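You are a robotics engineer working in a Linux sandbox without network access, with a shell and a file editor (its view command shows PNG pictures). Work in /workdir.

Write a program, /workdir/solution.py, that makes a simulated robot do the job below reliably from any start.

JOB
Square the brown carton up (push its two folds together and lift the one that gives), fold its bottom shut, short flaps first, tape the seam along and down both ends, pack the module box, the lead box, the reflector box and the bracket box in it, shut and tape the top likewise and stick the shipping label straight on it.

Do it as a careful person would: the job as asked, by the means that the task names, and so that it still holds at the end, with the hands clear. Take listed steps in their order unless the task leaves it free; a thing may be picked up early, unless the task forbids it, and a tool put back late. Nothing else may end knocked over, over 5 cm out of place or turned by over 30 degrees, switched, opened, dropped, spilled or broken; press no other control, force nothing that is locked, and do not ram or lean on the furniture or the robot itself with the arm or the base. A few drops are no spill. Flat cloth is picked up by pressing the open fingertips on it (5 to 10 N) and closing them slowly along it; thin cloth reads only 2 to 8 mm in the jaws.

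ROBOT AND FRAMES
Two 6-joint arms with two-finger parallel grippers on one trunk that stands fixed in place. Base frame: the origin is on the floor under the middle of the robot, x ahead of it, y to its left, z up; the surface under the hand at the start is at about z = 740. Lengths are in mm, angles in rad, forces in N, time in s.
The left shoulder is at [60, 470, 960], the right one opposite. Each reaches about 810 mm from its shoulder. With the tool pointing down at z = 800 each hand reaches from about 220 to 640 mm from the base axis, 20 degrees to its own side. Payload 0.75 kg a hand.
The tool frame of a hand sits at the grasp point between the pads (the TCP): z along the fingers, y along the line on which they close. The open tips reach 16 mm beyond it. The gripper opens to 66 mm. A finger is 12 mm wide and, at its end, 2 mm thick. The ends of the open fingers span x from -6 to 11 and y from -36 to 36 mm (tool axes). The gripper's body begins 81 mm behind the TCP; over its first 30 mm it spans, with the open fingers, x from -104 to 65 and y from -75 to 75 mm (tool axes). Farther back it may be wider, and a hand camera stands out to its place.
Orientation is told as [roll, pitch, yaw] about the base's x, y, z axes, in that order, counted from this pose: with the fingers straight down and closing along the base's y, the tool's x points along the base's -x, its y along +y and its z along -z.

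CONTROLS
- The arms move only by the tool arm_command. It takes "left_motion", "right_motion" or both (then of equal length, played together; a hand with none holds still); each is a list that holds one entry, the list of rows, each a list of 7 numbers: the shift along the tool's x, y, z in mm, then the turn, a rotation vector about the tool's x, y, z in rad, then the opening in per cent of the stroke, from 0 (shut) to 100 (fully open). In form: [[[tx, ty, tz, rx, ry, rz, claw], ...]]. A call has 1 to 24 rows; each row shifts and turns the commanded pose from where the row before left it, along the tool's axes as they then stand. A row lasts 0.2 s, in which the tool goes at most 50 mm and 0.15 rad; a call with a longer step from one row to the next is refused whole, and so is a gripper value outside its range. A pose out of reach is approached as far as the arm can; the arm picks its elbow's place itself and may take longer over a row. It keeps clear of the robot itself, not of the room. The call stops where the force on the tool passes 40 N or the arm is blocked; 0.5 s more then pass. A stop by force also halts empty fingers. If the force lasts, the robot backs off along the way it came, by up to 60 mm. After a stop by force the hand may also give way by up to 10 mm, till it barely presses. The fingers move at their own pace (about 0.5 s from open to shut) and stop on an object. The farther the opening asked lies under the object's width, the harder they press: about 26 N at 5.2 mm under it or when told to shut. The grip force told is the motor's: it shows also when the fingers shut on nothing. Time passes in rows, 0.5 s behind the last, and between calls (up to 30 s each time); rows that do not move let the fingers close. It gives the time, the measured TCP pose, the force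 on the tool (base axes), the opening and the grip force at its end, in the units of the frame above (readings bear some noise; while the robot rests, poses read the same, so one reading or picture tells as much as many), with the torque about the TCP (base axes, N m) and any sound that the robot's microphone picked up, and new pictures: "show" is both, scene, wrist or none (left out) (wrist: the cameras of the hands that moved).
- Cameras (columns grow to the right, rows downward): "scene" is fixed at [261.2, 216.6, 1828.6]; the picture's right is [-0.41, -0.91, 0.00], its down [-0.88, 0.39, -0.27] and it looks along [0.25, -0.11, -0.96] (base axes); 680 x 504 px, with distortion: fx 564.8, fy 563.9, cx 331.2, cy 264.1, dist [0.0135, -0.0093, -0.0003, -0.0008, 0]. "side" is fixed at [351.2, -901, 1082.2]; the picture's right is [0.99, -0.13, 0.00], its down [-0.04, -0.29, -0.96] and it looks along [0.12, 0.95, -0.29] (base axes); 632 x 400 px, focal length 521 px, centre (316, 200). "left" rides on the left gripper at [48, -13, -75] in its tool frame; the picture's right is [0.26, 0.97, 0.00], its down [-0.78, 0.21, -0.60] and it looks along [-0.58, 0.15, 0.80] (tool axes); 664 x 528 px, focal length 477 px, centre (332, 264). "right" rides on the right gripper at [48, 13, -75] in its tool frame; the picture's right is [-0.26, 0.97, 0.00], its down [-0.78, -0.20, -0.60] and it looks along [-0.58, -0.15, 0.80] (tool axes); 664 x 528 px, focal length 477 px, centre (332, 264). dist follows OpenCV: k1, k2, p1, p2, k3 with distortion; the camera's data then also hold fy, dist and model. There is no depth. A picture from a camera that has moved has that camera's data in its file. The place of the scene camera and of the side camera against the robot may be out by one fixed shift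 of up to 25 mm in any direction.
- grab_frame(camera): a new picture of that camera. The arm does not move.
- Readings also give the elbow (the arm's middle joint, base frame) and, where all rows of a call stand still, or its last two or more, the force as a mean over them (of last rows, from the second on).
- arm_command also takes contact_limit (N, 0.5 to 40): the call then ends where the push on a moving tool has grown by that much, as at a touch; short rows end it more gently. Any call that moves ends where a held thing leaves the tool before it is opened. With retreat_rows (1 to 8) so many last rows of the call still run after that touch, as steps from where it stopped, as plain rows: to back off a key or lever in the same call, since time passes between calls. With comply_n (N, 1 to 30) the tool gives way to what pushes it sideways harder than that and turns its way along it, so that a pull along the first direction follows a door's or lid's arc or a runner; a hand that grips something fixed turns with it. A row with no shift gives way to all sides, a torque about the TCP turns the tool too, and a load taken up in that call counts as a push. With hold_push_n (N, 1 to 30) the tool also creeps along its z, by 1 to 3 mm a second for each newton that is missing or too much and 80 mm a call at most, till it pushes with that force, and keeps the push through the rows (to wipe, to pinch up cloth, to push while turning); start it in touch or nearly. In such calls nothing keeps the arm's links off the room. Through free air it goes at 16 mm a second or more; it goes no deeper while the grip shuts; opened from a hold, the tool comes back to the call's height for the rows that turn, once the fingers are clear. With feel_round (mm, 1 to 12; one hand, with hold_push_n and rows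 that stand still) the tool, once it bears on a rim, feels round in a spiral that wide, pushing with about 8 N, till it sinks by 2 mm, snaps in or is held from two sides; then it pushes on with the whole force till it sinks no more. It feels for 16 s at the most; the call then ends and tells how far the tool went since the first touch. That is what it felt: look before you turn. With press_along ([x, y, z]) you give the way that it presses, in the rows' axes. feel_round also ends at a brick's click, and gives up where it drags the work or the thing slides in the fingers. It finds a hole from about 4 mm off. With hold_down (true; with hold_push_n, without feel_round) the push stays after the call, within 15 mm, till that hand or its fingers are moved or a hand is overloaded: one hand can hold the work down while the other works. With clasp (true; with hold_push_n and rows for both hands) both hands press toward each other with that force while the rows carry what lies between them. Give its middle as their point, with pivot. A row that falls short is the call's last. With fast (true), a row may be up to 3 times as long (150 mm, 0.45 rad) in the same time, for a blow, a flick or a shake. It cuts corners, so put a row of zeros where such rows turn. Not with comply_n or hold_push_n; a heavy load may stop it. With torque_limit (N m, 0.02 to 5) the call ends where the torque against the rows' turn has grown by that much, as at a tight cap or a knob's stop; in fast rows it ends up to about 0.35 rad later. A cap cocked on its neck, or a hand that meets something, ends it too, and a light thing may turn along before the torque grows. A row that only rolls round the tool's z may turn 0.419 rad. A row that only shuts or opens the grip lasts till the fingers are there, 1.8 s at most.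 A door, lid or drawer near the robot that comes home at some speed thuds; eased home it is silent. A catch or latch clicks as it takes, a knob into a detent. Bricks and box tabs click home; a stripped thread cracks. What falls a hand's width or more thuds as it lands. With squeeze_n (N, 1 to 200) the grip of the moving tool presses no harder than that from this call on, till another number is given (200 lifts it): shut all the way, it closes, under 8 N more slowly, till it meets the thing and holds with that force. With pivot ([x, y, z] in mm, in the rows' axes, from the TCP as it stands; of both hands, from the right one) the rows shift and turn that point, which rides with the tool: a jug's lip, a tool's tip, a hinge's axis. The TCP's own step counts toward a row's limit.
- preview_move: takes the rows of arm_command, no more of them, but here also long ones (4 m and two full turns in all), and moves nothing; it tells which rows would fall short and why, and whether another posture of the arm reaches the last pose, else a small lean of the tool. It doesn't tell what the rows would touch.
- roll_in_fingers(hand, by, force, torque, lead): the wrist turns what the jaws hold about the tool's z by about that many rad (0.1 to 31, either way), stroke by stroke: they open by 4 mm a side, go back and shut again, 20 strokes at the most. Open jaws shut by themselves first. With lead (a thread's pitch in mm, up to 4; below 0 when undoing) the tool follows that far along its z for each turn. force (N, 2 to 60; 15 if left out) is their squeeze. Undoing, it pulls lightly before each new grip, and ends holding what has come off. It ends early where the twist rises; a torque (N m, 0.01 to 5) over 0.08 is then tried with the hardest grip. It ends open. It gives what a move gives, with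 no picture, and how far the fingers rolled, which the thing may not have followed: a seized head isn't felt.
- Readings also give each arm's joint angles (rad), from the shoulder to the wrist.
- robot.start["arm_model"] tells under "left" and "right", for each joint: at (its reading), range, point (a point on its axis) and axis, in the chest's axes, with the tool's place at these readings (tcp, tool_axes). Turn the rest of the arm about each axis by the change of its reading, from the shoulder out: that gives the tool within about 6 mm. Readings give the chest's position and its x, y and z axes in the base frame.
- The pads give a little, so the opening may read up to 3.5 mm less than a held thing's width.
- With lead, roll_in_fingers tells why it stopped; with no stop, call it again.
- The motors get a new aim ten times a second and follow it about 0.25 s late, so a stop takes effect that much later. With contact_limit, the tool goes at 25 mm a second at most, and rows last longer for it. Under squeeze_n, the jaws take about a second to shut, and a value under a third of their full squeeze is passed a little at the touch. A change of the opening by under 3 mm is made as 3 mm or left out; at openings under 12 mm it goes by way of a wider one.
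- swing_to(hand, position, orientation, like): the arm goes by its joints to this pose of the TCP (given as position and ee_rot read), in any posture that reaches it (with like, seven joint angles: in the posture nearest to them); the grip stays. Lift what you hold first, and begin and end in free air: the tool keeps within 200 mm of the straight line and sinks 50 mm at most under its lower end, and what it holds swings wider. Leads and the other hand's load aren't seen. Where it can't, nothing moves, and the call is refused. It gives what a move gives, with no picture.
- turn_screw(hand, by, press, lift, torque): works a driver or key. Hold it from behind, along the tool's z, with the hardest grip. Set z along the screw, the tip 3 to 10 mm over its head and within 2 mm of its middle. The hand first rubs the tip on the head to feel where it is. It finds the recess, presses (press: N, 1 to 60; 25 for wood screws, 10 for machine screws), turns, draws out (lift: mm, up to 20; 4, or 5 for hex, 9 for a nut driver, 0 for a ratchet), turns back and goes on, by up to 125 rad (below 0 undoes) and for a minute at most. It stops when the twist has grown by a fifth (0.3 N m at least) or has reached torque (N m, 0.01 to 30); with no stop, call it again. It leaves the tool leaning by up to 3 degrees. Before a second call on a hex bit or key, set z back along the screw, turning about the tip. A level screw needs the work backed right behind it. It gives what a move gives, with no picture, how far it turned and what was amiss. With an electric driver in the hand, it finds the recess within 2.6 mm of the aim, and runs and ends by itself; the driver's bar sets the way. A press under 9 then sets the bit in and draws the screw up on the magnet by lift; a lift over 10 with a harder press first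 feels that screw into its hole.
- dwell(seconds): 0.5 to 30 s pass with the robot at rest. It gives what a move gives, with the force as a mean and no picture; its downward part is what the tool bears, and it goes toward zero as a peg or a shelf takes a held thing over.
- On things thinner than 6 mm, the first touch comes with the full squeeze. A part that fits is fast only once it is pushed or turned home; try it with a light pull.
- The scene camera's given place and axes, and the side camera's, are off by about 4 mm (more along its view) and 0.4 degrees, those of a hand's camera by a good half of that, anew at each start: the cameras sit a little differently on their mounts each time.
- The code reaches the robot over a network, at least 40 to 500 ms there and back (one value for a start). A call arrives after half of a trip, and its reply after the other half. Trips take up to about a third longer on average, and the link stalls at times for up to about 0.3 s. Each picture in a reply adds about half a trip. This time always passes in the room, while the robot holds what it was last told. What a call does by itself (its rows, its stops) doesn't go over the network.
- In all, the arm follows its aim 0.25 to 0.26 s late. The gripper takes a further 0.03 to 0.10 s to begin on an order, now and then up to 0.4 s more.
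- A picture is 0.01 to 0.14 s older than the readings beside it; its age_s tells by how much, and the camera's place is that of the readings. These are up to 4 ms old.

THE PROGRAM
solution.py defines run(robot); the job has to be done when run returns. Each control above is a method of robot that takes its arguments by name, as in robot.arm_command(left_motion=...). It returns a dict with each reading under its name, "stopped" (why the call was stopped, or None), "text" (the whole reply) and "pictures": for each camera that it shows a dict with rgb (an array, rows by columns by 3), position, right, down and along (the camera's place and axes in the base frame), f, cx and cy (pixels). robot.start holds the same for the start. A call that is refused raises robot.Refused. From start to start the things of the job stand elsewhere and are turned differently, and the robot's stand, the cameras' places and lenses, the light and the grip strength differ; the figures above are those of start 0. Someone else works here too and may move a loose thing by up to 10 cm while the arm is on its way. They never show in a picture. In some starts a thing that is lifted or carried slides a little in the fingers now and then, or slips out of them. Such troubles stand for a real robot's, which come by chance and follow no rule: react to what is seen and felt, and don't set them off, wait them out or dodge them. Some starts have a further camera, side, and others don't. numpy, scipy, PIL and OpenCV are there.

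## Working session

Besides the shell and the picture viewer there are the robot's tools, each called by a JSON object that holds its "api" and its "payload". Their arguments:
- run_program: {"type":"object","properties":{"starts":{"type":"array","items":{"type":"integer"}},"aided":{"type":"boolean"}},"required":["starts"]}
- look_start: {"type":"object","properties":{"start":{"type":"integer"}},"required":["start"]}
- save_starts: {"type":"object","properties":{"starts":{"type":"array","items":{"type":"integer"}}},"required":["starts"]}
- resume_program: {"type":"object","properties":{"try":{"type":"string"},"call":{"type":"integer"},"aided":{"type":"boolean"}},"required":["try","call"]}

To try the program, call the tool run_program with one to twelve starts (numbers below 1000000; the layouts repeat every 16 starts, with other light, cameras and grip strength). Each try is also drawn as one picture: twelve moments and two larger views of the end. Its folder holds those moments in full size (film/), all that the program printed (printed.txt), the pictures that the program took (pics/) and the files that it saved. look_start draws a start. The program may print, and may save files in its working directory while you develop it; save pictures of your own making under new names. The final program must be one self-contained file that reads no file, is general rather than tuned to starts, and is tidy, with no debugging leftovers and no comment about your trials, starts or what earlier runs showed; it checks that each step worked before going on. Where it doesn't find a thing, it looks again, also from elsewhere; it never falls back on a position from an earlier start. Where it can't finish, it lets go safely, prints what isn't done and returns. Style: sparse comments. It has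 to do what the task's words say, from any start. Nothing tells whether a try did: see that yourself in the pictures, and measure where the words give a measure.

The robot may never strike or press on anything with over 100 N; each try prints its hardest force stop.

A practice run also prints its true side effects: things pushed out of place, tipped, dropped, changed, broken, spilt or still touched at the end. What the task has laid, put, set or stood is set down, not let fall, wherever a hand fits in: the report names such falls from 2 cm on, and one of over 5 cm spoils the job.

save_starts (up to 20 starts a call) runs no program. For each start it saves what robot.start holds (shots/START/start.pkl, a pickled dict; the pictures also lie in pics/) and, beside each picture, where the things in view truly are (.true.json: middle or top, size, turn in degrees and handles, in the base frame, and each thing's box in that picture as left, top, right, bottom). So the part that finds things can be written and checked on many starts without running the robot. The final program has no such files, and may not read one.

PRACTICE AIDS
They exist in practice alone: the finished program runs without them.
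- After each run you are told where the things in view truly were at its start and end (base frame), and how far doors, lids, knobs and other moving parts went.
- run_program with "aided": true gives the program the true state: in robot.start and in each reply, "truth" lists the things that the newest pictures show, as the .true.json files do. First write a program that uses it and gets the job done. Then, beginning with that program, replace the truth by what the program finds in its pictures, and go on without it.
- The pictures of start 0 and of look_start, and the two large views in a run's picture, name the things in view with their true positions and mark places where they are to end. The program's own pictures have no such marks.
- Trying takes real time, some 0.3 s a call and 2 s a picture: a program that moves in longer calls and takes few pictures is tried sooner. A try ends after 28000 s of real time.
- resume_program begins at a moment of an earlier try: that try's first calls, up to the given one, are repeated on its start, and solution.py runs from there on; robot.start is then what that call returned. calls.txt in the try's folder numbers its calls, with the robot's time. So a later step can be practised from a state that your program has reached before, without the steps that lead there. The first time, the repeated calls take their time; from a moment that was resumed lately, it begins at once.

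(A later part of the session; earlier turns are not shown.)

```bash
cd /workdir; cat src/f_square.py; diff old/src_2355/f_square.py src/f_square.py | head -200
```

```text
# ---------------------------------------------------------------- squaring up

PIN_Y = -15.0


def lower_finger(azimuth, tilt, up, opening):
    """Axes and lower fingertip of a leaning hand that has one finger above the other."""
    return tool_axes(lean(azimuth, tilt), up * EZ), vec(3, -up * max(opening / 2 + 1.3, 2.25), 16)


def held_at(frame, point, finger):
    return frame @ tip_at(point, *finger)


def tip_of(arm, frame, finger):
    return apply(inv(frame) @ arm.place(), finger[1])


def feel_table(rig, frame, spots):
    """The heights at which fingertips read when they rest on the table; spots: {arm: (x, y, finger)}."""
    def light():
        return [arm for arm in spots if arm.force[2] < 17]

    for z, step in ((8, 12), (2, 3), (-0.5, 3), (-3, 3)):
        if light():
            rig.play({arm: line(arm.goal(), held_at(frame, (*spots[arm][:2], z), spots[arm][2]), step) for arm in light()})
    if light():
        rig.play({arm: [arm.goal()] * 2 for arm in light()}, loads={arm: [[(4 * EZ, spots[arm][2][1])]] * 2 for arm in spots})
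    heights = [tip_of(arm, frame, spot[2])[2] for arm, spot in spots.items()]
    check(np.abs(heights).max() < 7.5, "a fingertip has not come down on the table")
    return heights


def right_fold(angle):
    return vec(0, -LENGTH / 2 - WIDTH * np.cos(rad(angle)), WIDTH * np.sin(rad(angle)))


def under_fold(x, angle):
    """Where a fingertip bears on the lower wall, just inside the right fold."""
    slope = rad(max(angle, 42))
    return np.maximum(right_fold(angle) + (x, 13 * np.cos(slope), -13 * np.sin(slope)), (-np.inf, -np.inf, 0))


def plan_fold_grip(job, arm, frames):
    y = LENGTH / 2 if arm.side > 0 else right_fold(job.carton.angle)[1]
    options = []
    for x in (-30, -60, 0, 30, -90):
        for tilt in (14, 5, 24):
            for up in (1, -1):
                finger = lower_finger(-90 * arm.side, tilt, up, 0)
                spots = [(frames[0], 14, 70), *((F, 12, 0) for F in frames), (frames[-1], 10, 70)]
                poses = [held_at(F, (x, y + arm.side * out, z), finger) for F, out, z in spots]
                options.append((abs(x + 30) / 60 + abs(tilt - 14) / 30, poses[:2] + through(poses[1:-1]) + poses[-1:], (x, y, finger)))
    return rate(arm, options, SHUT_HAND, job.solids(), 14)


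def plan_pin(job, F):
    options = []
    for azimuth in (0, -10):
        for up in (1, -1):
            steep, flat = (lower_finger(azimuth, tilt, up, 0) for tilt in (30, 47))
            poses = [held_at(F, (x, PIN_Y, z), finger) for x, z, finger in
                     ((-138, 50, steep), (-138, 0, steep), (-123, 4, flat), (-140, 20, flat))]
            options.append((-azimuth / 10 - up / 4, poses, (steep, flat)))
    return rate(job.rig.left, options, SHUT_HAND, job.solids(), 10)


def plan_lift(job, F):
    options = []
    for x in (-105, -85):
        for azimuth in (90, 75, 60):
            for tilt in (42, 36):
                for up in (1, -1):
                    finger = lower_finger(azimuth, tilt, up, STROKE)
                    spots = [(x, -268, 70), (x, -268, 0)] + [under_fold(x, a) for a in (2, 20, 45, 70, 90, 112)]
                    cost = (x + 105) / 30 + (90 - azimuth) / 40 + (42 - tilt) / 12 - up / 10
                    options.append((cost, [held_at(F, spot, finger) for spot in spots], (x, finger)))
    return rate(job.rig.right, options, OPEN_HAND, job.solids(), 14)


def plan_stand(job, lying):
    """A hand's way from the pinch on the upper flap till the carton stands on its top flaps."""
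    F = lying.place
    standing = lying.but(place=planar(max(420, job.edge + 110), F[1, 3] - 40, rad(-91)), lying=False)
    first, last = (carton.frame() @ pose((0, 0, RIM_X + z)) for carton, z in ((lying, 0), (standing, 2)))
    way = [shifted(blend(first, last, t), (20 * np.sin(np.pi * t) ** 0.5 + 45 * np.sin(np.pi * t)) * EZ)
           for t in np.linspace(0, 1, 13)[2:-1]] + [last]
    rim = apply(lying.flap(0, 0), (0, 0, FLAP - 20))
    check(room([pose()], standing.bulk().points(), job.solids()) > 5, "there is no room to stand the carton up")

    def plan(arm):
        options = []
        for azimuth in (30, 20, 40, 10, 0):
            for shift in (20, 50, -10):
                for up in (1, -1):
                    pinch = pose(rim + arm.side * shift * F[:3, 1], F[:3, :3] @ tool_axes(lean(-arm.side * azimuth, 90), up * EZ))
                    pitched = nudged(pinch, np.r_[0, 0, 0, F[:3, 1] * rad(12)])
                    poses = [pitched @ pose((0, 0, -50)), pitched] + [T @ inv(first) @ pinch for T in way]
                    poses.append(poses[-1] @ pose((0, 0, -50)))
                    options.append((abs(azimuth - 30) / 40 + abs(shift - 20) / 60, poses, poses))
        cost, poses, posture = rate(arm, options, OPEN_HAND, job.solids() + [TOP])
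        return cost, (cost, arm, standing, poses, posture)

    return cheapest(plan, [(0, job.rig.left), (0.3, job.rig.right)])


def plan_flat_place(job):
    """Where the flat carton has to lie for both hands to open it and stand it up."""
    here = job.carton.place
    rim = inv(here) @ job.carton.bulk().T
    points = apply(rim, block(*[(-half, half) for half in job.carton.bulk().size / 2], 18))
    least = min(8.0, room([here], points, job.solids()) - 2)
    candidates = [(0.0, [here])] if 455 < here[0, 3] < 490 and abs(heading(here)) < rad(8) else []
    for x, y, yaw in product((468, 462, 478), here[1, 3] + np.arange(-90, 91, 15), (0, 6, -6, -11)):
        F = planar(x, y, rad(yaw))
        spare = room([F], points, job.solids())
        for way in ([here, F], [here, planar(here[0, 3], y, heading(here)), F]):
            if spare > least and room(through(way, 15, 0.05), points, job.solids()) > least:
                candidates.append((0.1 * len(way) + abs(x - 468) / 30 + abs(y - 60) / 200 + abs(yaw) / 10
                                   + 2 * max(0, 1 - spare / 30) ** 2, way))
                break

    def plan(way):
        F = way[-1]
        cost = plan_pin(job, F)[0] + plan_lift(job, F)[0] + plan_stand(job, job.carton.but(place=F, angle=46))[0] / 2
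        grips = [plan_fold_grip(job, arm, way) for arm in job.rig.arms if way[1:]]
        cost += sum(grip[0] for grip in grips) / 2
        return cost, (cost, way, [grip[1:] for grip in grips])

    return cheapest(plan, candidates)


def slide_flat(job):
    """Takes the flat carton between the fingertips by its two folds and slides it to where it is opened."""
    rig = job.rig
    _, way, plans = with_room(job, plan_flat_place, 2.0)
    if not plans:
        return
    here, target = way[0], way[-1]
    grips = {arm: grip for arm, (grip, _) in zip(rig.arms, plans)}
    for arm, (_, posture) in zip(rig.arms, plans):
        job.go(arm, posture, 0)
    job.glance()
    heights = feel_table(rig, here, {arm: (x, y + 14 * arm.side, finger) for arm, (x, y, finger) in grips.items()})

    def both(F, out, up):
        return {arm: held_at(F, (x, y + arm.side * out, z + up), finger)
                for (arm, (x, y, finger)), z in zip(grips.items(), heights)}

    def go(F, out, up, step):
        rig.play({arm: line(arm.goal(), T, step) for arm, T in both(F, out, up).items()})

    go(here, 14, 1, 3)
    go(here, -2, 1, 3)
    out = max(-2.0, (rig.left.miss() - rig.right.miss()) @ here[:3, 1] / 2 - 6)
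    go(here, out, 1, 3)
    job.carton.place = target
    rig.play({arm: [both(F, out, 1)[arm] for F in through(way, 6, 0.025)] for arm in rig.arms})
    go(target, 10, 1, 4)
    go(target, 10, 70, 15)


def pin_flap(rig, F, finger, table):
    """Presses the left fingertips on the strip of the lower flap that stands out under the upper one."""
    arm = rig.left
    for x in (-123.5, -122, -125, -120.5):
        rig.move(arm, held_at(F, (-138, PIN_Y, table + 8), finger), held_at(F, (-135, PIN_Y, table + 6), finger), step=4)
        rig.settle(arm, within=0.8)
        rig.move(arm, held_at(F, (x - 1.5, PIN_Y, table + 5.5), finger), step=2)
        rig.move(arm, held_at(F, (x, PIN_Y, table + 2), finger), step=1.5)
        arm.load = [(14 * EZ, finger[1])]
        rig.play({arm: [arm.goal()] * 2})
        if 1.3 < tip_of(arm, F, finger)[2] - table < 5.2:
            return x
        arm.load = []
        rig.move(arm, shifted(arm.goal(), 12 * EZ), step=4)
    raise Failed("the fingertips do not get onto the lower flap")


def lift_fold(job):
    """Holds the lower wall down, lifts the right fold and pushes it toward the left one till the creases give."""
    rig = job.rig
    left, right = rig.arms
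    seen = job.sight_carton(job.overlook(left, apply(job.carton.place, (-60, -50, 0))), [job.carton])
    check(seen and apart(seen.place, job.carton.place)[0] < 25, "the flat carton is not where it was slid")
    job.carton, F = seen, seen.place
    _, (steep, flat), pin_posture = plan_pin(job, F)
    _, (x, finger), lift_posture = plan_lift(job, F)
    job.go(left, pin_posture, 0)
    job.go(right, lift_posture, STROKE)
    job.glance()
    pin_table, table = feel_table(rig, F, {left: (-138, PIN_Y, steep), right: (x, -268, finger)})
    pinned = pin_flap(rig, F, steep, pin_table)

    def lift(*angles):
        rig.play({right: [held_at(F, under_fold(x, a) + (0, np.interp(a, (12, 40), (-short, 0)), table), finger) for a in angles]})

    def leave(angles):
        if len(angles):
            lift(*angles)
        rig.move(right, shifted(right.goal(), F[:3, :3] @ (0, -45, 0)), shifted(right.goal(), F[:3, :3] @ (0, -60, 90)), step=15)

    def unpin():
        left.load = []
        rig.move(left, shifted(left.goal(), 8 * EZ), step=4)
        rig.move(left, *(shifted(left.goal(), F[:3, :3] @ d) for d in ((-15, 0, 6), (-28, 0, 30), (-28, 0, 120))), step=12)

    rig.move(right, held_at(F, (x, -266, table + 0.5), finger), held_at(F, (x, -259, table), finger), step=2)
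    sliding = right.force
    for short in (6, 4, 2, 0):
        lift(2)
        if np.linalg.norm(right.force - sliding) > 10:
            break
    lift(*range(3, 13))
    left.load = [(11 * EZ, steep[1])]
    rig.move(left, held_at(F, (pinned + 1, PIN_Y, pin_table + 2), flat), step=2, turn=0.03)
    lift(*range(13, 25))
    seen = job.sight_carton(rig.look(right), [job.carton.but(angle=22.0)], ("angle",), wide=False)
    if not (seen and seen.angle > 17 and np.all(np.abs(apply(inv(F), seen.place[:3, 3])) < (14, 8, 1))):
        lift(*range(22, 1, -2))
        rig.move(right, held_at(F, (x, -268, table + 2), finger), held_at(F, (x, -268, 70), finger), step=8)
        unpin()
        raise Failed("the fold has not given")
    job.carton.angle = 46.0
    lift(*range(26, 113, 3), *range(106, 62, -6))
    unpin()
    leave(range(60, 35, -5))


def open_flat(job):
    job.survey(job.carton, job.carton.but(angle=2.0), job.carton.but(angle=40.0), free=("angle",))
    if job.carton.angle < 35:
        if job.carton.angle < 4:
            job.survey(job.carton.but(angle=2.0))
        slide_flat(job)
        lift_fold(job)
        job.survey(free=("angle",))
        check(job.carton.angle > 35, "the carton has fallen flat again")


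def stand_up(job):
    """Pinches the upper flap and stands the carton on its top flaps."""
    rig = job.rig
    if job.carton.lying:
        _, arm, standing, poses, posture = with_room(job, lambda job: plan_stand(job, job.carton))
        expected = [standing.but(angle=57.0), job.carton]
        job.go(arm, posture, STROKE)
        job.glance()
        rig.move(arm, poses[1], step=15)
        try:
            check(rig.grip(arm, 0) < 12, "the fingers have not met the flap")
            rig.move(arm, *poses[2:-1], step=15, turn=0.08)
            job.carton = expected[0]
        finally:
            rig.grip(arm, 50)
            rig.move(arm, arm.goal() @ pose((0, 0, -50)))
            job.survey(*expected, free=("angle",))
    check(not job.carton.lying, "the carton does not stand")


def diagonal_of(angle):
    """The azimuth of the diagonal through the folds, against the seam."""
    return azimuth_of(Carton(None, angle=angle).corner(0))


def squeezed(carton, goal, angle, t):
    """The carton at this angle and a share t of its way to the goal, led by its two folds."""
    middle = carton.place[:2, 3]
    diagonal = (np.degrees(heading(carton.place)) + diagonal_of(carton.angle)) % 180
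    yaw = diagonal + t * (103 - diagonal) - diagonal_of(angle)
    return carton.but(place=planar(*(middle + t * (goal - middle)), rad(yaw)), angle=angle)


def round_fold(arm, carton, out, opening, tilt, roll):
    """Open fingers astride the fold on this arm's side."""
    half, inward = rad(carton.angle / 2), 180 + carton.angle / 2
    depth = opening / 2 / np.tan(half) - CARD_THICK / np.sin(half) - 2.5 - out
    point = carton.corner(0) + depth * lean(inward, 90) + 160 * EZ
    return carton.place @ pose(R=rot_z(np.pi * (arm.side < 0))) @ tip_at(point, stance(inward, tilt, roll))


def snug(angle):
    """Fingers set wide would wedge a sharp fold shut."""
    return np.clip(4 * round(6 * np.tan(rad(angle / 2))), 16, 40) if angle > 42 else 9


def plan_squeeze(job, far):
    """The open tube is too limp to be turned by its walls, so the squeeze also takes it to where its flaps are folded."""
    carton = job.carton

    def plan(goal):
        way = [squeezed(carton, goal, angle, t) for t, angle in [*np.linspace((0, carton.angle), (1, far), 6), (1, 90.0)]]
        check(sweep_room(job, way[1:]) > min(5.0, sweep_room(job, way[:1]) - 2), "there is no room to square the carton")
        plan_flaps(job, way[-1], SHORT)
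        keys = list(zip(way, [36, 0, 0, 0, 0, 0, 45]))
        rated = {arm: rate(arm, [(abs(tilt - 65) / 20 + (roll == 0) / 4,
                                  [round_fold(arm, now, out, snug(now.angle), tilt, roll) for now, out in keys], (tilt, roll))
                                 for tilt in (65, 55) for roll in (180, 0)], OPEN_HAND, job.solids()) for arm in job.rig.arms}
        cost = sum(cost for cost, _, _ in rated.values()) / 4
        return cost, (cost, goal, rated)

    return cheapest(plan, [(abs(y - carton.place[1, 3]) / 150 + max(0, abs(y - 40) - 50) / 50 + abs(dx) / 50, vec(max(400, job.edge + 100) + dx, y))
                           for y in range(-60, 121, 15) for dx in (0, -20, 20)])


def squeeze(job, far):
    """Takes the standing carton's two folds between open fingers and pushes them together to this angle.
    Lets go if the carton is not seen to open with them."""
    def follow(steps):
        ways = {arm: [round_fold(arm, squeezed(carton, goal, angle, t), out, fit, *hold)
                      for angle, t, out, fit, _ in steps] for arm, (_, hold, _) in plans.items()}
        try:
            rig.play(ways, dict.fromkeys(rig.arms, [step[-1] for step in steps]))
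        except Failed as stop:
            # A fold that widens comes loose in the fingers.
            check("left the tool" in str(stop), stop)

    _, goal, plans = with_room(job, lambda job: plan_squeeze(job, far))
    rig, carton, first = job.rig, job.carton, job.carton.angle
    for arm, (_, _, posture) in plans.items():
        job.go(arm, posture, 44)
    job.glance()
    narrow, wide = snug(first), snug(first) + 10
    follow([(first, 0, out, fit, opening) for out, fit, opening in
            [(26, narrow, 44), (16, narrow, 44), (6, narrow, 44), (6, wide, 44), (1, wide, 44), *[(1, wide, wide)] * 4,
             (3, narrow, wide), *[(3, narrow, narrow)] * 3, (0, narrow, narrow)]])
    pushing = [(angle, t, 0, snug(angle), snug(angle)) for t, angle in np.linspace((0, first), (1, far), 22)[1:]]
    for k in range(3, len(pushing) + 1, 3):
        follow(pushing[k - 3:k])
        angle, t, *_ = pushing[k - 1]
        job.carton = squeezed(carton, goal, angle, t)
        seen = k in (6, 12) and job.sight_carton(rig.look(), [job.carton, job.carton.but(angle=first)], ("angle",))
        if seen and seen.angle < angle - 18:
            job.carton = seen
            return follow([(angle, t, 0, snug(angle), 50)] * 3 + [(first, t, out, narrow, 50) for out in (0, 20, 36)])
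    job.carton = squeezed(carton, goal, 90.0, 1)
    follow([(angle, 1, 0, 40, 40) for angle in (far, *np.arange(far, 80, -4))] + [(82, 1, 20, 40, 40), (82, 1, 45, 40, 40)])


def ready_to_fold(job):
    try:
        return 87.5 < job.carton.angle < 96 and plan_flaps(job, job.carton, SHORT)
    except Failed:
        return False


def make_square(job):
    """Over-bends the creases, further each time, till the carton stays square."""
    far = 126.5
    job.survey(job.carton, job.carton.but(angle=60.0), free=("angle",))
    for _ in range(4):
        if ready_to_fold(job):
            return
        squeeze(job, far if job.carton.angle < 87.5 else 110.0)
        job.survey(job.carton, job.carton.but(angle=50.0), free=("angle",))
        far = min(134.0, far + 0.6 * (90 - job.carton.angle) * (job.carton.angle > 70))
    check(abs(job.carton.angle - 90) < 8, "the carton does not stay square")
198c198
<         rig.play({right: [held_at(F, under_fold(x, a) + table * EZ, finger) for a in angles]})
---
>         rig.play({right: [held_at(F, under_fold(x, a) + (0, np.interp(a, (12, 40), (-short, 0)), table), finger) for a in angles]})
210c210,215
<     rig.move(right, held_at(F, (x, -266, table + 0.5), finger), held_at(F, under_fold(x, 2) + table * EZ, finger), step=2)
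---
>     rig.move(right, held_at(F, (x, -266, table + 0.5), finger), held_at(F, (x, -259, table), finger), step=2)
>     sliding = right.force
>     for short in (6, 4, 2, 0):
>         lift(2)
>         if np.linalg.norm(right.force - sliding) > 10:
>             break
281c286
<     return np.clip(4 * round(6 * np.tan(rad(angle / 2))), 16, 40)
---
>     return np.clip(4 * round(6 * np.tan(rad(angle / 2))), 16, 40) if angle > 42 else 9
304c309,319
<     """Takes the standing carton's two folds between open fingers and pushes them together to this angle."""
---
>     """Takes the standing carton's two folds between open fingers and pushes them together to this angle.
>     Lets go if the carton is not seen to open with them."""
>     def follow(steps):
>         ways = {arm: [round_fold(arm, squeezed(carton, goal, angle, t), out, fit, *hold)
>                       for angle, t, out, fit, _ in steps] for arm, (_, hold, _) in plans.items()}
>         try:
>             rig.play(ways, dict.fromkeys(rig.arms, [step[-1] for step in steps]))
>         except Failed as stop:
>             # A fold that widens comes loose in the fingers.
>             check("left the tool" in str(stop), stop)
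> 
307,309d321
<     closing = [(first, 0, out, snug(first)) for out in (28, 21, 14, 8, 4, 4, 4, 4, 0)]
<     pushing = [(angle, t, 0, snug(angle)) for t, angle in np.linspace((0, first), (1, far), 22)[1:]]
<     easing = [(angle, 1, 0, 40) for angle in (far, *np.arange(far, 80, -4))] + [(82, 1, 20, 40), (82, 1, 45, 40)]
312a325,337
>     narrow, wide = snug(first), snug(first) + 10
>     follow([(first, 0, out, fit, opening) for out, fit, opening in
>             [(26, narrow, 44), (16, narrow, 44), (6, narrow, 44), (6, wide, 44), (1, wide, 44), *[(1, wide, wide)] * 4,
>              (3, narrow, wide), *[(3, narrow, narrow)] * 3, (0, narrow, narrow)]])
>     pushing = [(angle, t, 0, snug(angle), snug(angle)) for t, angle in np.linspace((0, first), (1, far), 22)[1:]]
>     for k in range(3, len(pushing) + 1, 3):
>         follow(pushing[k - 3:k])
>         angle, t, *_ = pushing[k - 1]
>         job.carton = squeezed(carton, goal, angle, t)
>         seen = k in (6, 12) and job.sight_carton(rig.look(), [job.carton, job.carton.but(angle=first)], ("angle",))
>         if seen and seen.angle < angle - 18:
>             job.carton = seen
>             return follow([(angle, t, 0, snug(angle), 50)] * 3 + [(first, t, out, narrow, 50) for out in (0, 20, 36)])
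314,324c339
<     steps = closing + pushing + easing
<     ways = {arm: [round_fold(arm, squeezed(carton, goal, angle, t), out, opening, *hold) for angle, t, out, opening in steps]
<             for arm, (_, hold, _) in plans.items()}
<     openings = [44] * 5 + [step[3] for step in steps[5:]]
<     for k in (0, *range(len(closing), len(closing + pushing) + 1, 3)):
<         rows = slice(k, {0: len(closing), len(closing + pushing): None}.get(k, k + 3))
<         try:
<             rig.play({arm: way[rows] for arm, way in ways.items()}, dict.fromkeys(rig.arms, openings[rows]))
<         except Failed as stop:
<             # A fold that widens comes loose in the fingers.
<             check("left the tool" in str(stop), stop)
---
>     follow([(angle, 1, 0, 40, 40) for angle in (far, *np.arange(far, 80, -4))] + [(82, 1, 20, 40, 40), (82, 1, 45, 40, 40)])
342,343c357,358
<         job.survey(free=("angle",))
<         far = min(134.0, far + 0.6 * (90 - job.carton.angle))
---
>         job.survey(job.carton, job.carton.but(angle=50.0), free=("angle",))
>         far = min(134.0, far + 0.6 * (90 - job.carton.angle) * (job.carton.angle > 70))
```

```bash
cd /workdir; ls runs/123*; grep -n "" runs/123_start103/log.txt | head -120
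```

```text
runs/123_start103:
calls.txt
ck_00_calibrate.pkl
ck_01_take_stock.pkl
ck_failed.pkl
film
film.png
log.txt
pics
printed.txt
solution.py

runs/123_start104:
calls.txt
ck_00_calibrate.pkl
ck_01_take_stock.pkl
ck_failed.pkl
film
film.png
log.txt
pics
printed.txt
solution.py

runs/123_start87:
calls.txt
ck_00_calibrate.pkl
ck_01_take_stock.pkl
ck_02_open_flat.pkl
ck_03_stand_up.pkl
ck_failed.pkl
film
film.png
log.txt
pics
printed.txt
solution.py

runs/123_start99:
calls.txt
ck_00_calibrate.pkl
ck_01_take_stock.pkl
ck_02_open_flat.pkl
ck_03_stand_up.pkl
ck_failed.pkl
film
film.png
log.txt
pics
printed.txt
solution.py
1:== ck_00_calibrate: call 55 t 68 cpu 4
2:  survey [57] [388.   6.] az 15 lying th 2 short 0 long 0 | true [([390.0, 10.0, 742.0], -75.0, 0)] tape gun [ 483.8 -303.1   -8.9] label [571.9 319.9 -29.5] module box [346.6 301.3  89.6] lead box [453.3 207.8   5.1] reflector box [411.4 444.1  26.9] bracket box [ 304.6 -481.4  -86.3]
3:== ck_01_take_stock: call 57 t 68 cpu 5
4:  survey [58] [388.   6.] az 15 lying th 1 short 0 long 0 | true [([390.0, 10.0, 742.0], -75.0, 0)]
5:  survey [59] [387.   6.] az 15 lying th 2 short 0 long 0 | true [([390.0, 10.0, 742.0], -75.0, 0)]
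6:  glance [67] | true [409. -62. 746.] az -75 axis [96 26  0] th 2 
7:  glance [88] | true [466. -31. 746.] az 79 axis [ 98 -20   0] th 2 
8:   #102 arm_command: stopped in row 1 (right hand): the force on the tool passed its limit at 46 N (the readings are from after the stop); the commanded pose is now the measured one | STOPPED stopped in row 1 (right hand)
9:   lift [-4.4 -5.7 11.6] [0. 0. 0.]
10:open flat: stopped in row 1 (right hand): the force on the tool passed its limit at 46 N (the readings are from after the stop); the commanded pose is now the measured one
11:    misses left [ 0.7 -1.   1. ] F [-3.2, 1.7, 5.8] w 0.0 right [0. 0. 0.] F [-4.4, -5.7, 11.6] w 65.1
12:GAVE UP Failed('stopped in row 1 (right hand): the force on the tool passed its limit at 46 N (the readings are from after the stop); the commanded pose is now the measured one') ['open_flat:1852', 'lift_fold:1827', 'lift:1812', 'play:3234', 'play:341']
13:== ck_failed: call 104 t 135 cpu 9
14:end [106] | true [468. -33. 746.] az 79 axis [ 98 -20   0] th 2 
```

```bash
cd /workdir; cat runs/123_start104/log.txt; echo; cat runs/123_start87/log.txt; echo; sed -n 95,106p runs/123_start103/calls.txt | cut -c1-400; cat tmp/x3.py; cat src/a_core.py
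```

```text
== ck_00_calibrate: call 55 t 73 cpu 4
  survey [57] [474. -42.] az 0 lying th 2 short 0 long 0 | true [([475.0, -45.0, 742.0], -90.0, 0)] tape gun [ 504.4 -405.3    0.2] label [603.2 172.4   0.2] module box [354.2 293.   65.8] lead box [505.5 118.2 -88.9] reflector box [483.1 238.8 -49.7] bracket box [ 483.2 -528.3  -12.7]
== ck_01_take_stock: call 57 t 73 cpu 5
  survey [58] [474. -42.] az 1 lying th 1 short 0 long 0 | true [([475.0, -45.0, 742.0], -90.0, 0)]
  survey [59] [474. -42.] az 0 lying th 2 short 0 long 0 | true [([475.0, -45.0, 742.0], -90.0, 0)]
  glance [67] | true [ 475. -120.  746.] az 90 axis [100   0   0] th 2 
  glance [90] | true [ 471. -134.  746.] az 89 axis [100  -1   0] th 2 
   #101 arm_command: stopped in row 1 (right hand): the force on the tool passed its limit at 48 N (the readings are from after the stop); the commanded pose is now the measured one | STOPPED stopped in row 1 (right hand)
   lift [-2.8 -3.6  8.9] [0. 0. 0.]
open flat: stopped in row 1 (right hand): the force on the tool passed its limit at 48 N (the readings are from after the stop); the commanded pose is now the measured one
    misses left [-0.1 -2.4  0.9] F [-3.1, 7.5, 5.6] w 0.0 right [0. 0. 0.] F [-2.8, -3.6, 8.9] w 65.2
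GAVE UP Failed('stopped in row 1 (right hand): the force on the tool passed its limit at 48 N (the readings are from after the stop); the commanded pose is now the measured one') ['open_flat:1852', 'lift_fold:1827', 'lift:1812', 'play:3234', 'play:341']
== ck_failed: call 103 t 140 cpu 9
end [105] | true [ 474. -137.  746.] az -90 axis [100   1   0] th 2 

== ck_00_calibrate: call 55 t 72 cpu 4
  survey [57] [388.   6.] az 15 lying th 2 short 0 long 0 | true [([390.0, 10.0, 742.0], -75.0, 0)] tape gun [ 484.9 -303.2   -8.9] label [571.5 319.9 -29.4] module box [347.1 301.3 -90.5] lead box [453.7 207.4   5. ] reflector box [411.5 443.6  27.2] bracket box [ 305.3 -482.5  -84.8]
== ck_01_take_stock: call 57 t 72 cpu 5
  survey [58] [388.   6.] az 15 lying th 1 short 0 long 0 | true [([390.0, 10.0, 742.0], -75.0, 0)]
  survey [59] [388.   6.] az 15 lying th 2 short 0 long 0 | true [([390.0, 10.0, 742.0], -75.0, 0)]
  glance [67] | true [409. -62. 746.] az -75 axis [96 26  0] th 2 
  glance [88] | true [467. -31. 746.] az 79 axis [ 98 -19   0] th 2 
   lift [ -7.8 -10.8  10.5] [ 0.8 -1.3  0.3]
   lift [-2.6 -5.7 -8. ] [-1.2 -2.4 -4.6]
   lift [ 0.6 -4.  -4.8] [ 0.1 -2.7 -3.6]
   lift [ 6.1  6.4 -3.4] [ 0.2 -1.5 -2.1]
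   lift [-0.9  0.7  2.3] [ 0.8 -0.6  0.2]
  survey [118] [480.  38.] az -12 lying th 45 short 0 long 0 | true [([482.0, 42.0, 742.0], -101.0, 0)]
== ck_02_open_flat: call 118 t 170 cpu 8
  glance [124] | true [471. -11. 795.] az 79 axis [ 98 -19   0] th 43 
  survey [134] [421. -17.] az -92 177 th 50 short 0 long 0 | true [([362.0, 37.0, 866.0], -92.0, 90)]
== ck_03_stand_up: call 134 t 195 cpu 11
  survey [135] [421. -17.] az -92 177 th 50 short 0 long 0 | true [([362.0, 37.0, 866.0], -92.0, 90)]
SQUEEZE from 50 126.5
  glance [144] | true [420. -13. 866.] az 88 axis [   0    0 -100] th 51 
saw 45 of 72 ] th 46 
  survey [155] [422. -22.] az 89 177 th 42 short 0 long 0 | true [([369.0, 37.0, 866.0], -91.0, 90)]
SQUEEZE from 42 126.5
  glance [164] | true [422. -18. 866.] az 89 axis [   0    0 -100] th 43 
   #165 arm_command: stopped in row 13 (right hand): the held thing left the tool; the commanded pose is now the measured one | STOPPED stopped in row 13 (right hand): the held thing left the tool; the commanded pose is n
   #167 arm_command: stopped in row 3 (right hand): the held thing left the tool; the commanded pose is now the measured one | STOPPED stopped in row 3 (right hand): the held thing left the tool; the commanded pose is now
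saw None of 66 ] th 11 
saw None of 90 ] th 16 
   #175 arm_command: stopped in row 6 (right hand): the held thing left the tool; the commanded pose is now the measured one | STOPPED stopped in row 6 (right hand): the held thing left the tool; the commanded pose is now
make square: the carton is not as it should be
    misses left [-2.4 -1.1 -1.4] F [2.0, 1.7, 0.6] w 66.0 right [ 0.4  0.6 -0.8] F [4.2, -5.7, 4.3] w 65.5
GAVE UP Failed('the carton is not as it should be') ['attempt:3068', 'make_square:1971', 'survey:3190', 'survey:1418', 'check:23']
== ck_failed: call 200 t 311 cpu 31
end [202] | true [([263.0, -71.0, 798.0], -73.0, 22)]

95 120.8 s arm_command
96 121.6 s arm_command
97 122.5 s arm_command
98 124.2 s arm_command
99 125.4 s arm_command
100 126.3 s arm_command
101 128.5 s arm_command
102 129.4 s arm_command
103 132.4 s arm_command
104 135.2 s arm_command
105 135.3 s grab_frame
106 135.4 s grab_frame
_play = Rig.play
def play(rig, paths, openings=None, loads=None, **options):
    names = [f.name for f in traceback.extract_stack()]
    try: _play(rig, paths, openings, loads, **options)
    finally:
        if names[-2] == 'lift': print('   lift', rig.right.force, rig.right.miss())
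Rig.play = play
def flatten(job):
    rig, carton = job.rig, job.carton
    _, goal, plans = plan_squeeze(job, 126.5); arm = rig.right; _, hold, posture = plans[arm]
    job.go(arm, posture, 66)
    rig.move(arm, round_fold(arm, carton, 0, 60, *hold), step=8)
    rig.grip(arm, 0); rig.grip(arm, 0); rig.grip(arm, 66)
    rig.move(arm, round_fold(arm, carton, 30, 16, *hold), step=8)
    job.survey(carton, carton.but(angle=35.0), free=('angle',))
_squeeze = squeeze
def squeeze(job, far):
    print('SQUEEZE from', round(job.carton.angle), far); _squeeze(job, far)
_sc = Job.sight_carton
def sight_carton(job, *a, **k):
    seen = _sc(job, *a, **k)
    if traceback.extract_stack()[-2].name == 'squeeze': print('saw', seen and round(seen.angle), 'of', round(job.carton.angle), truth_line()[-8:])
    return seen
Job.sight_carton = sight_carton
def run(robot):
    flat = any(t['name'] == 'module box' and abs(t['centre'][0] - 347) > 3 for t in robot.start['truth'])
    def then(job):
        if flat: flatten(job)
        attempt(job, make_square, tries=1); print('END', round(job.carton.angle))
    quiet_run(robot, tries=1, until=3, then=then)
"""Squares up, tapes, packs, shuts and labels the shipping carton with two soft arms."""
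from contextlib import suppress
from itertools import combinations, product

import cv2
import numpy as np
from scipy.ndimage import gaussian_filter1d, map_coordinates
from scipy.optimize import least_squares
from scipy.spatial.transform import Rotation

TABLE = 740.0
EX, EY, EZ = np.eye(3)
DOWN = np.diag([-1.0, 1.0, -1.0])
rad = np.radians


class Failed(Exception):
    """A step could not be done."""


def check(condition, trouble):
    if not condition:
        raise Failed(trouble)


# ---------------------------------------------------------------- geometry

def vec(*values):
    return np.array(values, float)


def unit(v):
    return np.asarray(v, float) / np.linalg.norm(v)


def wrap(angle, period=2 * np.pi):
    return (angle + period / 2) % period - period / 2


def rot_x(a):
    c, s = np.cos(a), np.sin(a)
    return np.array([[1, 0, 0], [0, c, -s], [0, s, c]])


def rot_y(a):
    c, s = np.cos(a), np.sin(a)
    return np.array([[c, 0, s], [0, 1, 0], [-s, 0, c]])


def rot_z(a):
    c, s = np.cos(a), np.sin(a)
    return np.array([[c, -s, 0], [s, c, 0], [0, 0, 1]])


def from_rotvec(v):
    return cv2.Rodrigues(np.array(v, float))[0]


def to_rotvec(R):
    return Rotation.from_matrix(R).as_rotvec()


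def pose(p=(0, 0, 0), R=np.eye(3)):
    T = np.eye(4)
    T[:3, :3], T[:3, 3] = R, p
    return T


def inv(T):
    return pose(-T[:3, :3].T @ T[:3, 3], T[:3, :3].T)


def apply(T, points):
    return np.asarray(points, float) @ T[:3, :3].T + T[:3, 3]


def shifted(T, d):
    return pose(T[:3, 3] + d, T[:3, :3])


def nudged(T, x):
    """T moved by x[:3] and turned about its own origin by x[3:], both in base axes."""
    return pose(T[:3, 3] + x[:3], from_rotvec(x[3:6]) @ T[:3, :3])


def planar(x, y, yaw, z=TABLE):
    return pose((x, y, z), rot_z(yaw))


def heading(T):
    return np.arctan2(T[1, 0], T[0, 0])


def azimuth_of(direction):
    return np.degrees(np.arctan2(direction[1], direction[0]))


def blend(A, B, t):
    turn = to_rotvec(A[:3, :3].T @ B[:3, :3])
    return pose(A[:3, 3] + t * (B[:3, 3] - A[:3, 3]), A[:3, :3] @ from_rotvec(t * turn))


def apart(A, B):
    return np.linalg.norm(A[:3, 3] - B[:3, 3]), np.linalg.norm(to_rotvec(A[:3, :3].T @ B[:3, :3]))


def tool_axes(along, across):
    """Tool orientation with the fingers along `along`, closing as near along `across` as can be."""
    z = unit(along)
    x = unit(np.cross(across, z))
    return np.column_stack([x, np.cross(z, x), z])


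def line(A, B, step=20.0, turn=0.09):
    """Poses from A (left out) to B."""
    d, a = apart(A, B)
    n = max(1, int(np.ceil(max(d / step, a / turn))))
    return [blend(A, B, (k + 1) / n) for k in range(n)]


def through(poses, step=20.0, turn=0.09):
    return [T for A, B in zip(poses, poses[1:]) for T in line(A, B, step, turn)]


# ---------------------------------------------------------------- arms

UPPER, FORE, HAND, CRANK = 305.9, 300.0, 199.7, 0.1974
LOW = vec(-3.054, -1.815, 0.035, -3.054, -1.832, -3.054)
HIGH = vec(3.054, 1.221, 3.106, 3.054, 2.199, 3.054)
STROKE = 66.0
TIP = vec(3, 0, 16)
# mass (kg) of upper arm, forearm, wrist and hand
MASSES = (0.8, 0.85, 0.15, 0.75)
# joint stiffness in N m per rad
STIFFNESS = vec(155, 210, 300, 80, 120, 30)


def margin(q):
    return min((q - LOW).min(), (HIGH - q).min())


class Arm:
    """Kinematics of one arm, its calibration, and what it was last told."""

    def __init__(self, name, start):
        self.name = name
        self.side = 1 if name == "left" else -1
        model = start["arm_model"][name]
        self.shoulder = vec(*model["point"][1]) + start["chest position"]
        self.calibrate(np.zeros(18))
        self.read(start)
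        self.q = np.delete(model["at"], 2)
        self.aim, self.way, self.trim = self.q.copy(), np.zeros(6), np.zeros(6)
        self.told = self.forward(self.q)
        self.claw = 100.0
        self.load = []
        self.carried = np.zeros((0, 3))
        self.mount = inv(self.told) @ camera_pose(start["pictures"][name])

    def calibrate(self, x):
        """x: joint zeros, shift and turn of the arm's foot, shift and turn of its camera."""
        self.zero = x[:6]
        self.foot = pose(self.shoulder + x[6:9], from_rotvec(x[9:12])) @ pose(-self.shoulder)
        self.lens = pose(x[12:15], from_rotvec(x[15:18]))

    def read(self, reply):
        self.q = np.delete(reply[self.name + "_joint angles"], 2)
        R = Rotation.from_euler("xyz", reply[self.name + "_ee_rot"]).as_matrix() @ DOWN
        for q in self.backward(pose(reply[self.name + "_position"], R)):
            if np.abs(wrap(q - self.q)).max() < 0.05:
                self.q = self.q + wrap(q - self.q)
        self.width, self.squeeze = reply[self.name + "_gripper_width"], reply[self.name + "_gripper_force"]
        self.force = vec(*reply[self.name + "_contact_force"])

    def links(self, q):
        """Joint axes, elbow, wrist and tool orientation of the nominal arm."""
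        m = -self.side
        A = rot_z(m * q[0])
        B = A @ rot_y(q[1] + q[2])
        C = B @ rot_z(m * q[3])
        R = C @ rot_y(q[4]) @ rot_z(m * q[5])
        elbow = self.shoulder + UPPER * (A @ rot_y(q[1] + CRANK))[:, 2]
        axes = np.array([m * EZ, A[:, 1], A[:, 1], m * B[:, 2], C[:, 1], m * R[:, 2]])
        return axes, elbow, elbow + FORE * B[:, 2], R

    def forward(self, q):
        _, _, wrist, R = self.links(q)
        return pose(wrist + HAND * R[:, 2], R)

    def backward(self, T):
        m = -self.side
        d = T[:3, 3] - HAND * T[:3, 2] - self.shoulder
        c = (d @ d - UPPER ** 2 - FORE ** 2) / (2 * UPPER * FORE)
        if abs(c) > 1:
            return []
        bend = np.arccos(c)
        lean = np.arctan2(np.hypot(d[0], d[1]), d[2]) - np.arctan2(FORE * np.sin(bend), UPPER + FORE * c)
        yaw = np.arctan2(d[1], d[0])
        M = (rot_z(yaw) @ rot_y(lean + bend)).T @ T[:3, :3]
        return [vec(m * yaw, lean - CRANK, bend + CRANK, m * np.arctan2(s * M[1, 2], s * M[0, 2]),
                    s * np.arccos(np.clip(M[2, 2], -1, 1)), m * np.arctan2(s * M[2, 1], -s * M[2, 0]))
                for s in (1, -1)]

    def place(self, q=None):
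        """True pose of the tool at these joint readings."""
        return self.foot @ self.forward((self.q if q is None else q) + self.zero)

    def goal(self):
        return self.place(self.aim)

    def miss(self):
        """How far the fingertips rest from their aim."""
        return apply(self.place(), TIP) - apply(self.goal(), TIP)

    def postures(self, T):
        return [q - self.zero for q in self.backward(inv(self.foot) @ T)]

    def solve(self, T, near):
        """The joint readings for a true pose that go on from `near`; None if out of reach."""
        found = [near + wrap(q - near) for q in self.postures(T)]
        if not found:
            return None
        q = min(found, key=lambda q: np.abs(q - near).sum())
        # At the wrist's dead point the forearm need not roll.
        roll = (q[3] - near[3]) * (abs(q[4]) < 0.05)
        return q + (0, 0, 0, -roll, q[4] * (np.cos(roll) - 1), roll)

    def torque(self, q, force, point, first=5):
        """Joint torques (N m) from a force at a point carried by joint `first`."""
        axes, elbow, wrist, _ = self.links(q)
        centres = np.array([self.shoulder, self.shoulder, elbow, wrist, wrist, wrist])
        t = (axes * np.cross(point - centres, force)).sum(1) / 1000
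        t[first + 1:] = 0
        return t

    def lag(self, q, way):
        """How far each joint rests from its command, by gravity and by friction against `way`."""
        _, elbow, wrist, R = self.links(q)
        centres = (0.3 * self.shoulder + 0.7 * elbow, 0.4 * elbow + 0.6 * wrist,
                   wrist + 40 * R[:, 2], wrist + R @ (-12, 0, 100))
        t = sum(self.torque(q, -9.81 * m * EZ, c, j) for m, c, j in zip(MASSES, centres, (1, 2, 4, 5)))
        sag = vec(0, 0.23 + 0.145 * t[1], 0.25, 0.57 * t[3], 0.47 * t[4], 0)
        return rad(sag - way * vec(0.19, 0.51 + 0.078 * t[1], 0.52, 0.2, 0.25, 0.22))

    def command_for(self, q, load=()):
        """Takes q as the next aim and gives the angles to tell; a load is (force, point in the tool)."""
        self.way = np.clip(self.way + (q - self.aim) / rad(0.07), -1, 1)
        self.aim = q
        T = self.forward(q)
        bend = sum(self.torque(q, f, apply(T, p)) for f, p in (*self.load, *load)) / STIFFNESS
        told = q - self.lag(q, self.way) - bend + self.trim
        return np.clip(told, LOW + vec(0, 0, CRANK + 0.03, 0, 0, 0), HIGH)


def camera_pose(picture):
    return pose(picture["position"], Rotation.from_matrix(
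        np.column_stack([picture["right"], picture["down"], picture["along"]])).as_matrix())


class Rig:
    """Moves the arms along true poses and takes calibrated pictures."""

    def __init__(self, robot):
        self.robot = robot
        self.left, self.right = Arm("left", robot.start), Arm("right", robot.start)
        self.arms = (self.left, self.right)
        self.scene_error = np.zeros(6)
        self.white = {}
        self.heard = ""

    def call(self, name, **arguments):
        reply = getattr(self.robot, name)(**arguments)
        self.heard += " ".join(row for row in reply["text"].splitlines() if row.startswith("heard"))
        if "left_position" in reply:
            for arm in self.arms:
                arm.read(reply)
        return reply

    def other(self, arm):
        return self.right if arm is self.left else self.left

    def swing(self, arm, q):
        """A move through free air to these joint readings; False if the robot refuses it."""
        before = arm.aim, arm.way, arm.trim
        arm.trim = np.zeros(6)
        told = arm.command_for(q)
        T = arm.forward(told)
        try:
            reply = self.call("swing_to", hand=arm.name, position=T[:3, 3].tolist(),
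                              orientation=Rotation.from_matrix(T[:3, :3] @ DOWN).as_euler("xyz").tolist(),
                              like=np.insert(told, 2, 0).tolist())
        except self.robot.Refused:
            arm.aim, arm.way, arm.trim = before
            return False
        arm.told = T
        if reply["stopped"]:
            self.resume(arm)
            raise Failed(reply["stopped"])
        return True

    def resume(self, arm):
        """After a stop, the command lies where the tool has got to."""
        arm.aim, arm.way, arm.trim = arm.q.copy(), np.zeros(6), np.zeros(6)
        arm.told = arm.forward(arm.q)

    def play(self, paths, openings=None, loads=None, **options):
        """Plays true poses, a row each, on one arm or both. openings and loads go by arm and row."""
        n = max(len(path) for path in paths.values())
        told = {}
        for arm, path in paths.items():
            qs = [arm.aim]
            for T in list(path) + [path[-1]] * (n - len(path)):
                q = arm.solve(T, qs[-1])
                if q is None or margin(q) < -0.03:
                    raise Failed(f"the {arm.name} hand cannot reach {T[:3, 3].round()}")
                qs.append(q)
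            told[arm] = qs[1:]
        for arm, qs in told.items():
            extra = (loads or {}).get(arm, [()] * n)
            told[arm] = [arm.forward(arm.command_for(q, e)) for q, e in zip(qs, extra)]
        rows = {arm: [] for arm in paths}
        for k in range(n):
            steps = [apart(arm.told, told[arm][k]) for arm in paths]
            parts = max(1, int(np.ceil(max(max(d / 48, a / 0.145) for d, a in steps))))
            for arm in paths:
                begin = arm.told
                if openings:
                    arm.claw = float(min(100, 100 * openings[arm][k] / STROKE))
                for j in range(parts):
                    T = blend(begin, told[arm][k], (j + 1) / parts)
                    D = inv(arm.told) @ T
                    rows[arm].append([*D[:3, 3].tolist(), *to_rotvec(D[:3, :3]).tolist(), arm.claw])
                    arm.told = T
        total = len(next(iter(rows.values())))
        size = int(np.ceil(total / np.ceil(total / 24)))
        for k in range(0, total, size):
            reply = self.call("arm_command", **{arm.name + "_motion": [r[k:k + size]] for arm, r in rows.items()}, **options)
            if reply["stopped"]:
                for arm in paths:
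                    self.resume(arm)
                raise Failed(reply["stopped"])

    def move(self, arm, *poses, step=25.0, turn=0.1, **options):
        self.play({arm: through([arm.goal(), *poses], step, turn)}, **options)

    def wait(self, seconds):
        for _ in range(int(np.ceil(seconds / 30))):
            self.call("dwell", seconds=min(seconds, 30))

    def grip(self, arm, opening):
        """Opens or shuts the fingers to so many mm and gives the width they come to."""
        arm.claw = float(np.clip(100 * opening / STROKE, 0, 100))
        self.call("arm_command", **{arm.name + "_motion": [[[0, 0, 0, 0, 0, 0, arm.claw]] * 3]})
        return arm.width

    def settle(self, *arms, within=1.5, rounds=3):
        """Trims the commands till the free arms rest on their aims."""
        for _ in range(rounds):
            off = [arm for arm in arms if apart(arm.place(), arm.goal())[0] > within]
            if not off:
                break
            for arm in off:
                error = arm.aim - arm.q
                arm.trim = arm.trim + np.clip(error, -0.06, 0.06) * np.abs(arm.way)
                arm.way = np.where(np.abs(error) > rad(0.04), np.sign(error), arm.way)
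            self.play({arm: [arm.goal()] for arm in off})

    def look(self, arm=None):
        """A picture from an arm's camera or, with no arm, from the scene camera."""
        name = arm.name if arm else "scene"
        picture = self.call("grab_frame", camera=name)["pictures"][name]
        view = View(picture, self.white.get(name), arm)
        if arm:
            view.q = arm.solve(arm.foot @ view.T @ inv(arm.mount), arm.q)
            view.q = arm.q if view.q is None else view.q + arm.zero
            view.T = arm.place(view.q) @ arm.lens @ arm.mount
        else:
            view.T = nudged(view.T, self.scene_error)
        return view
```

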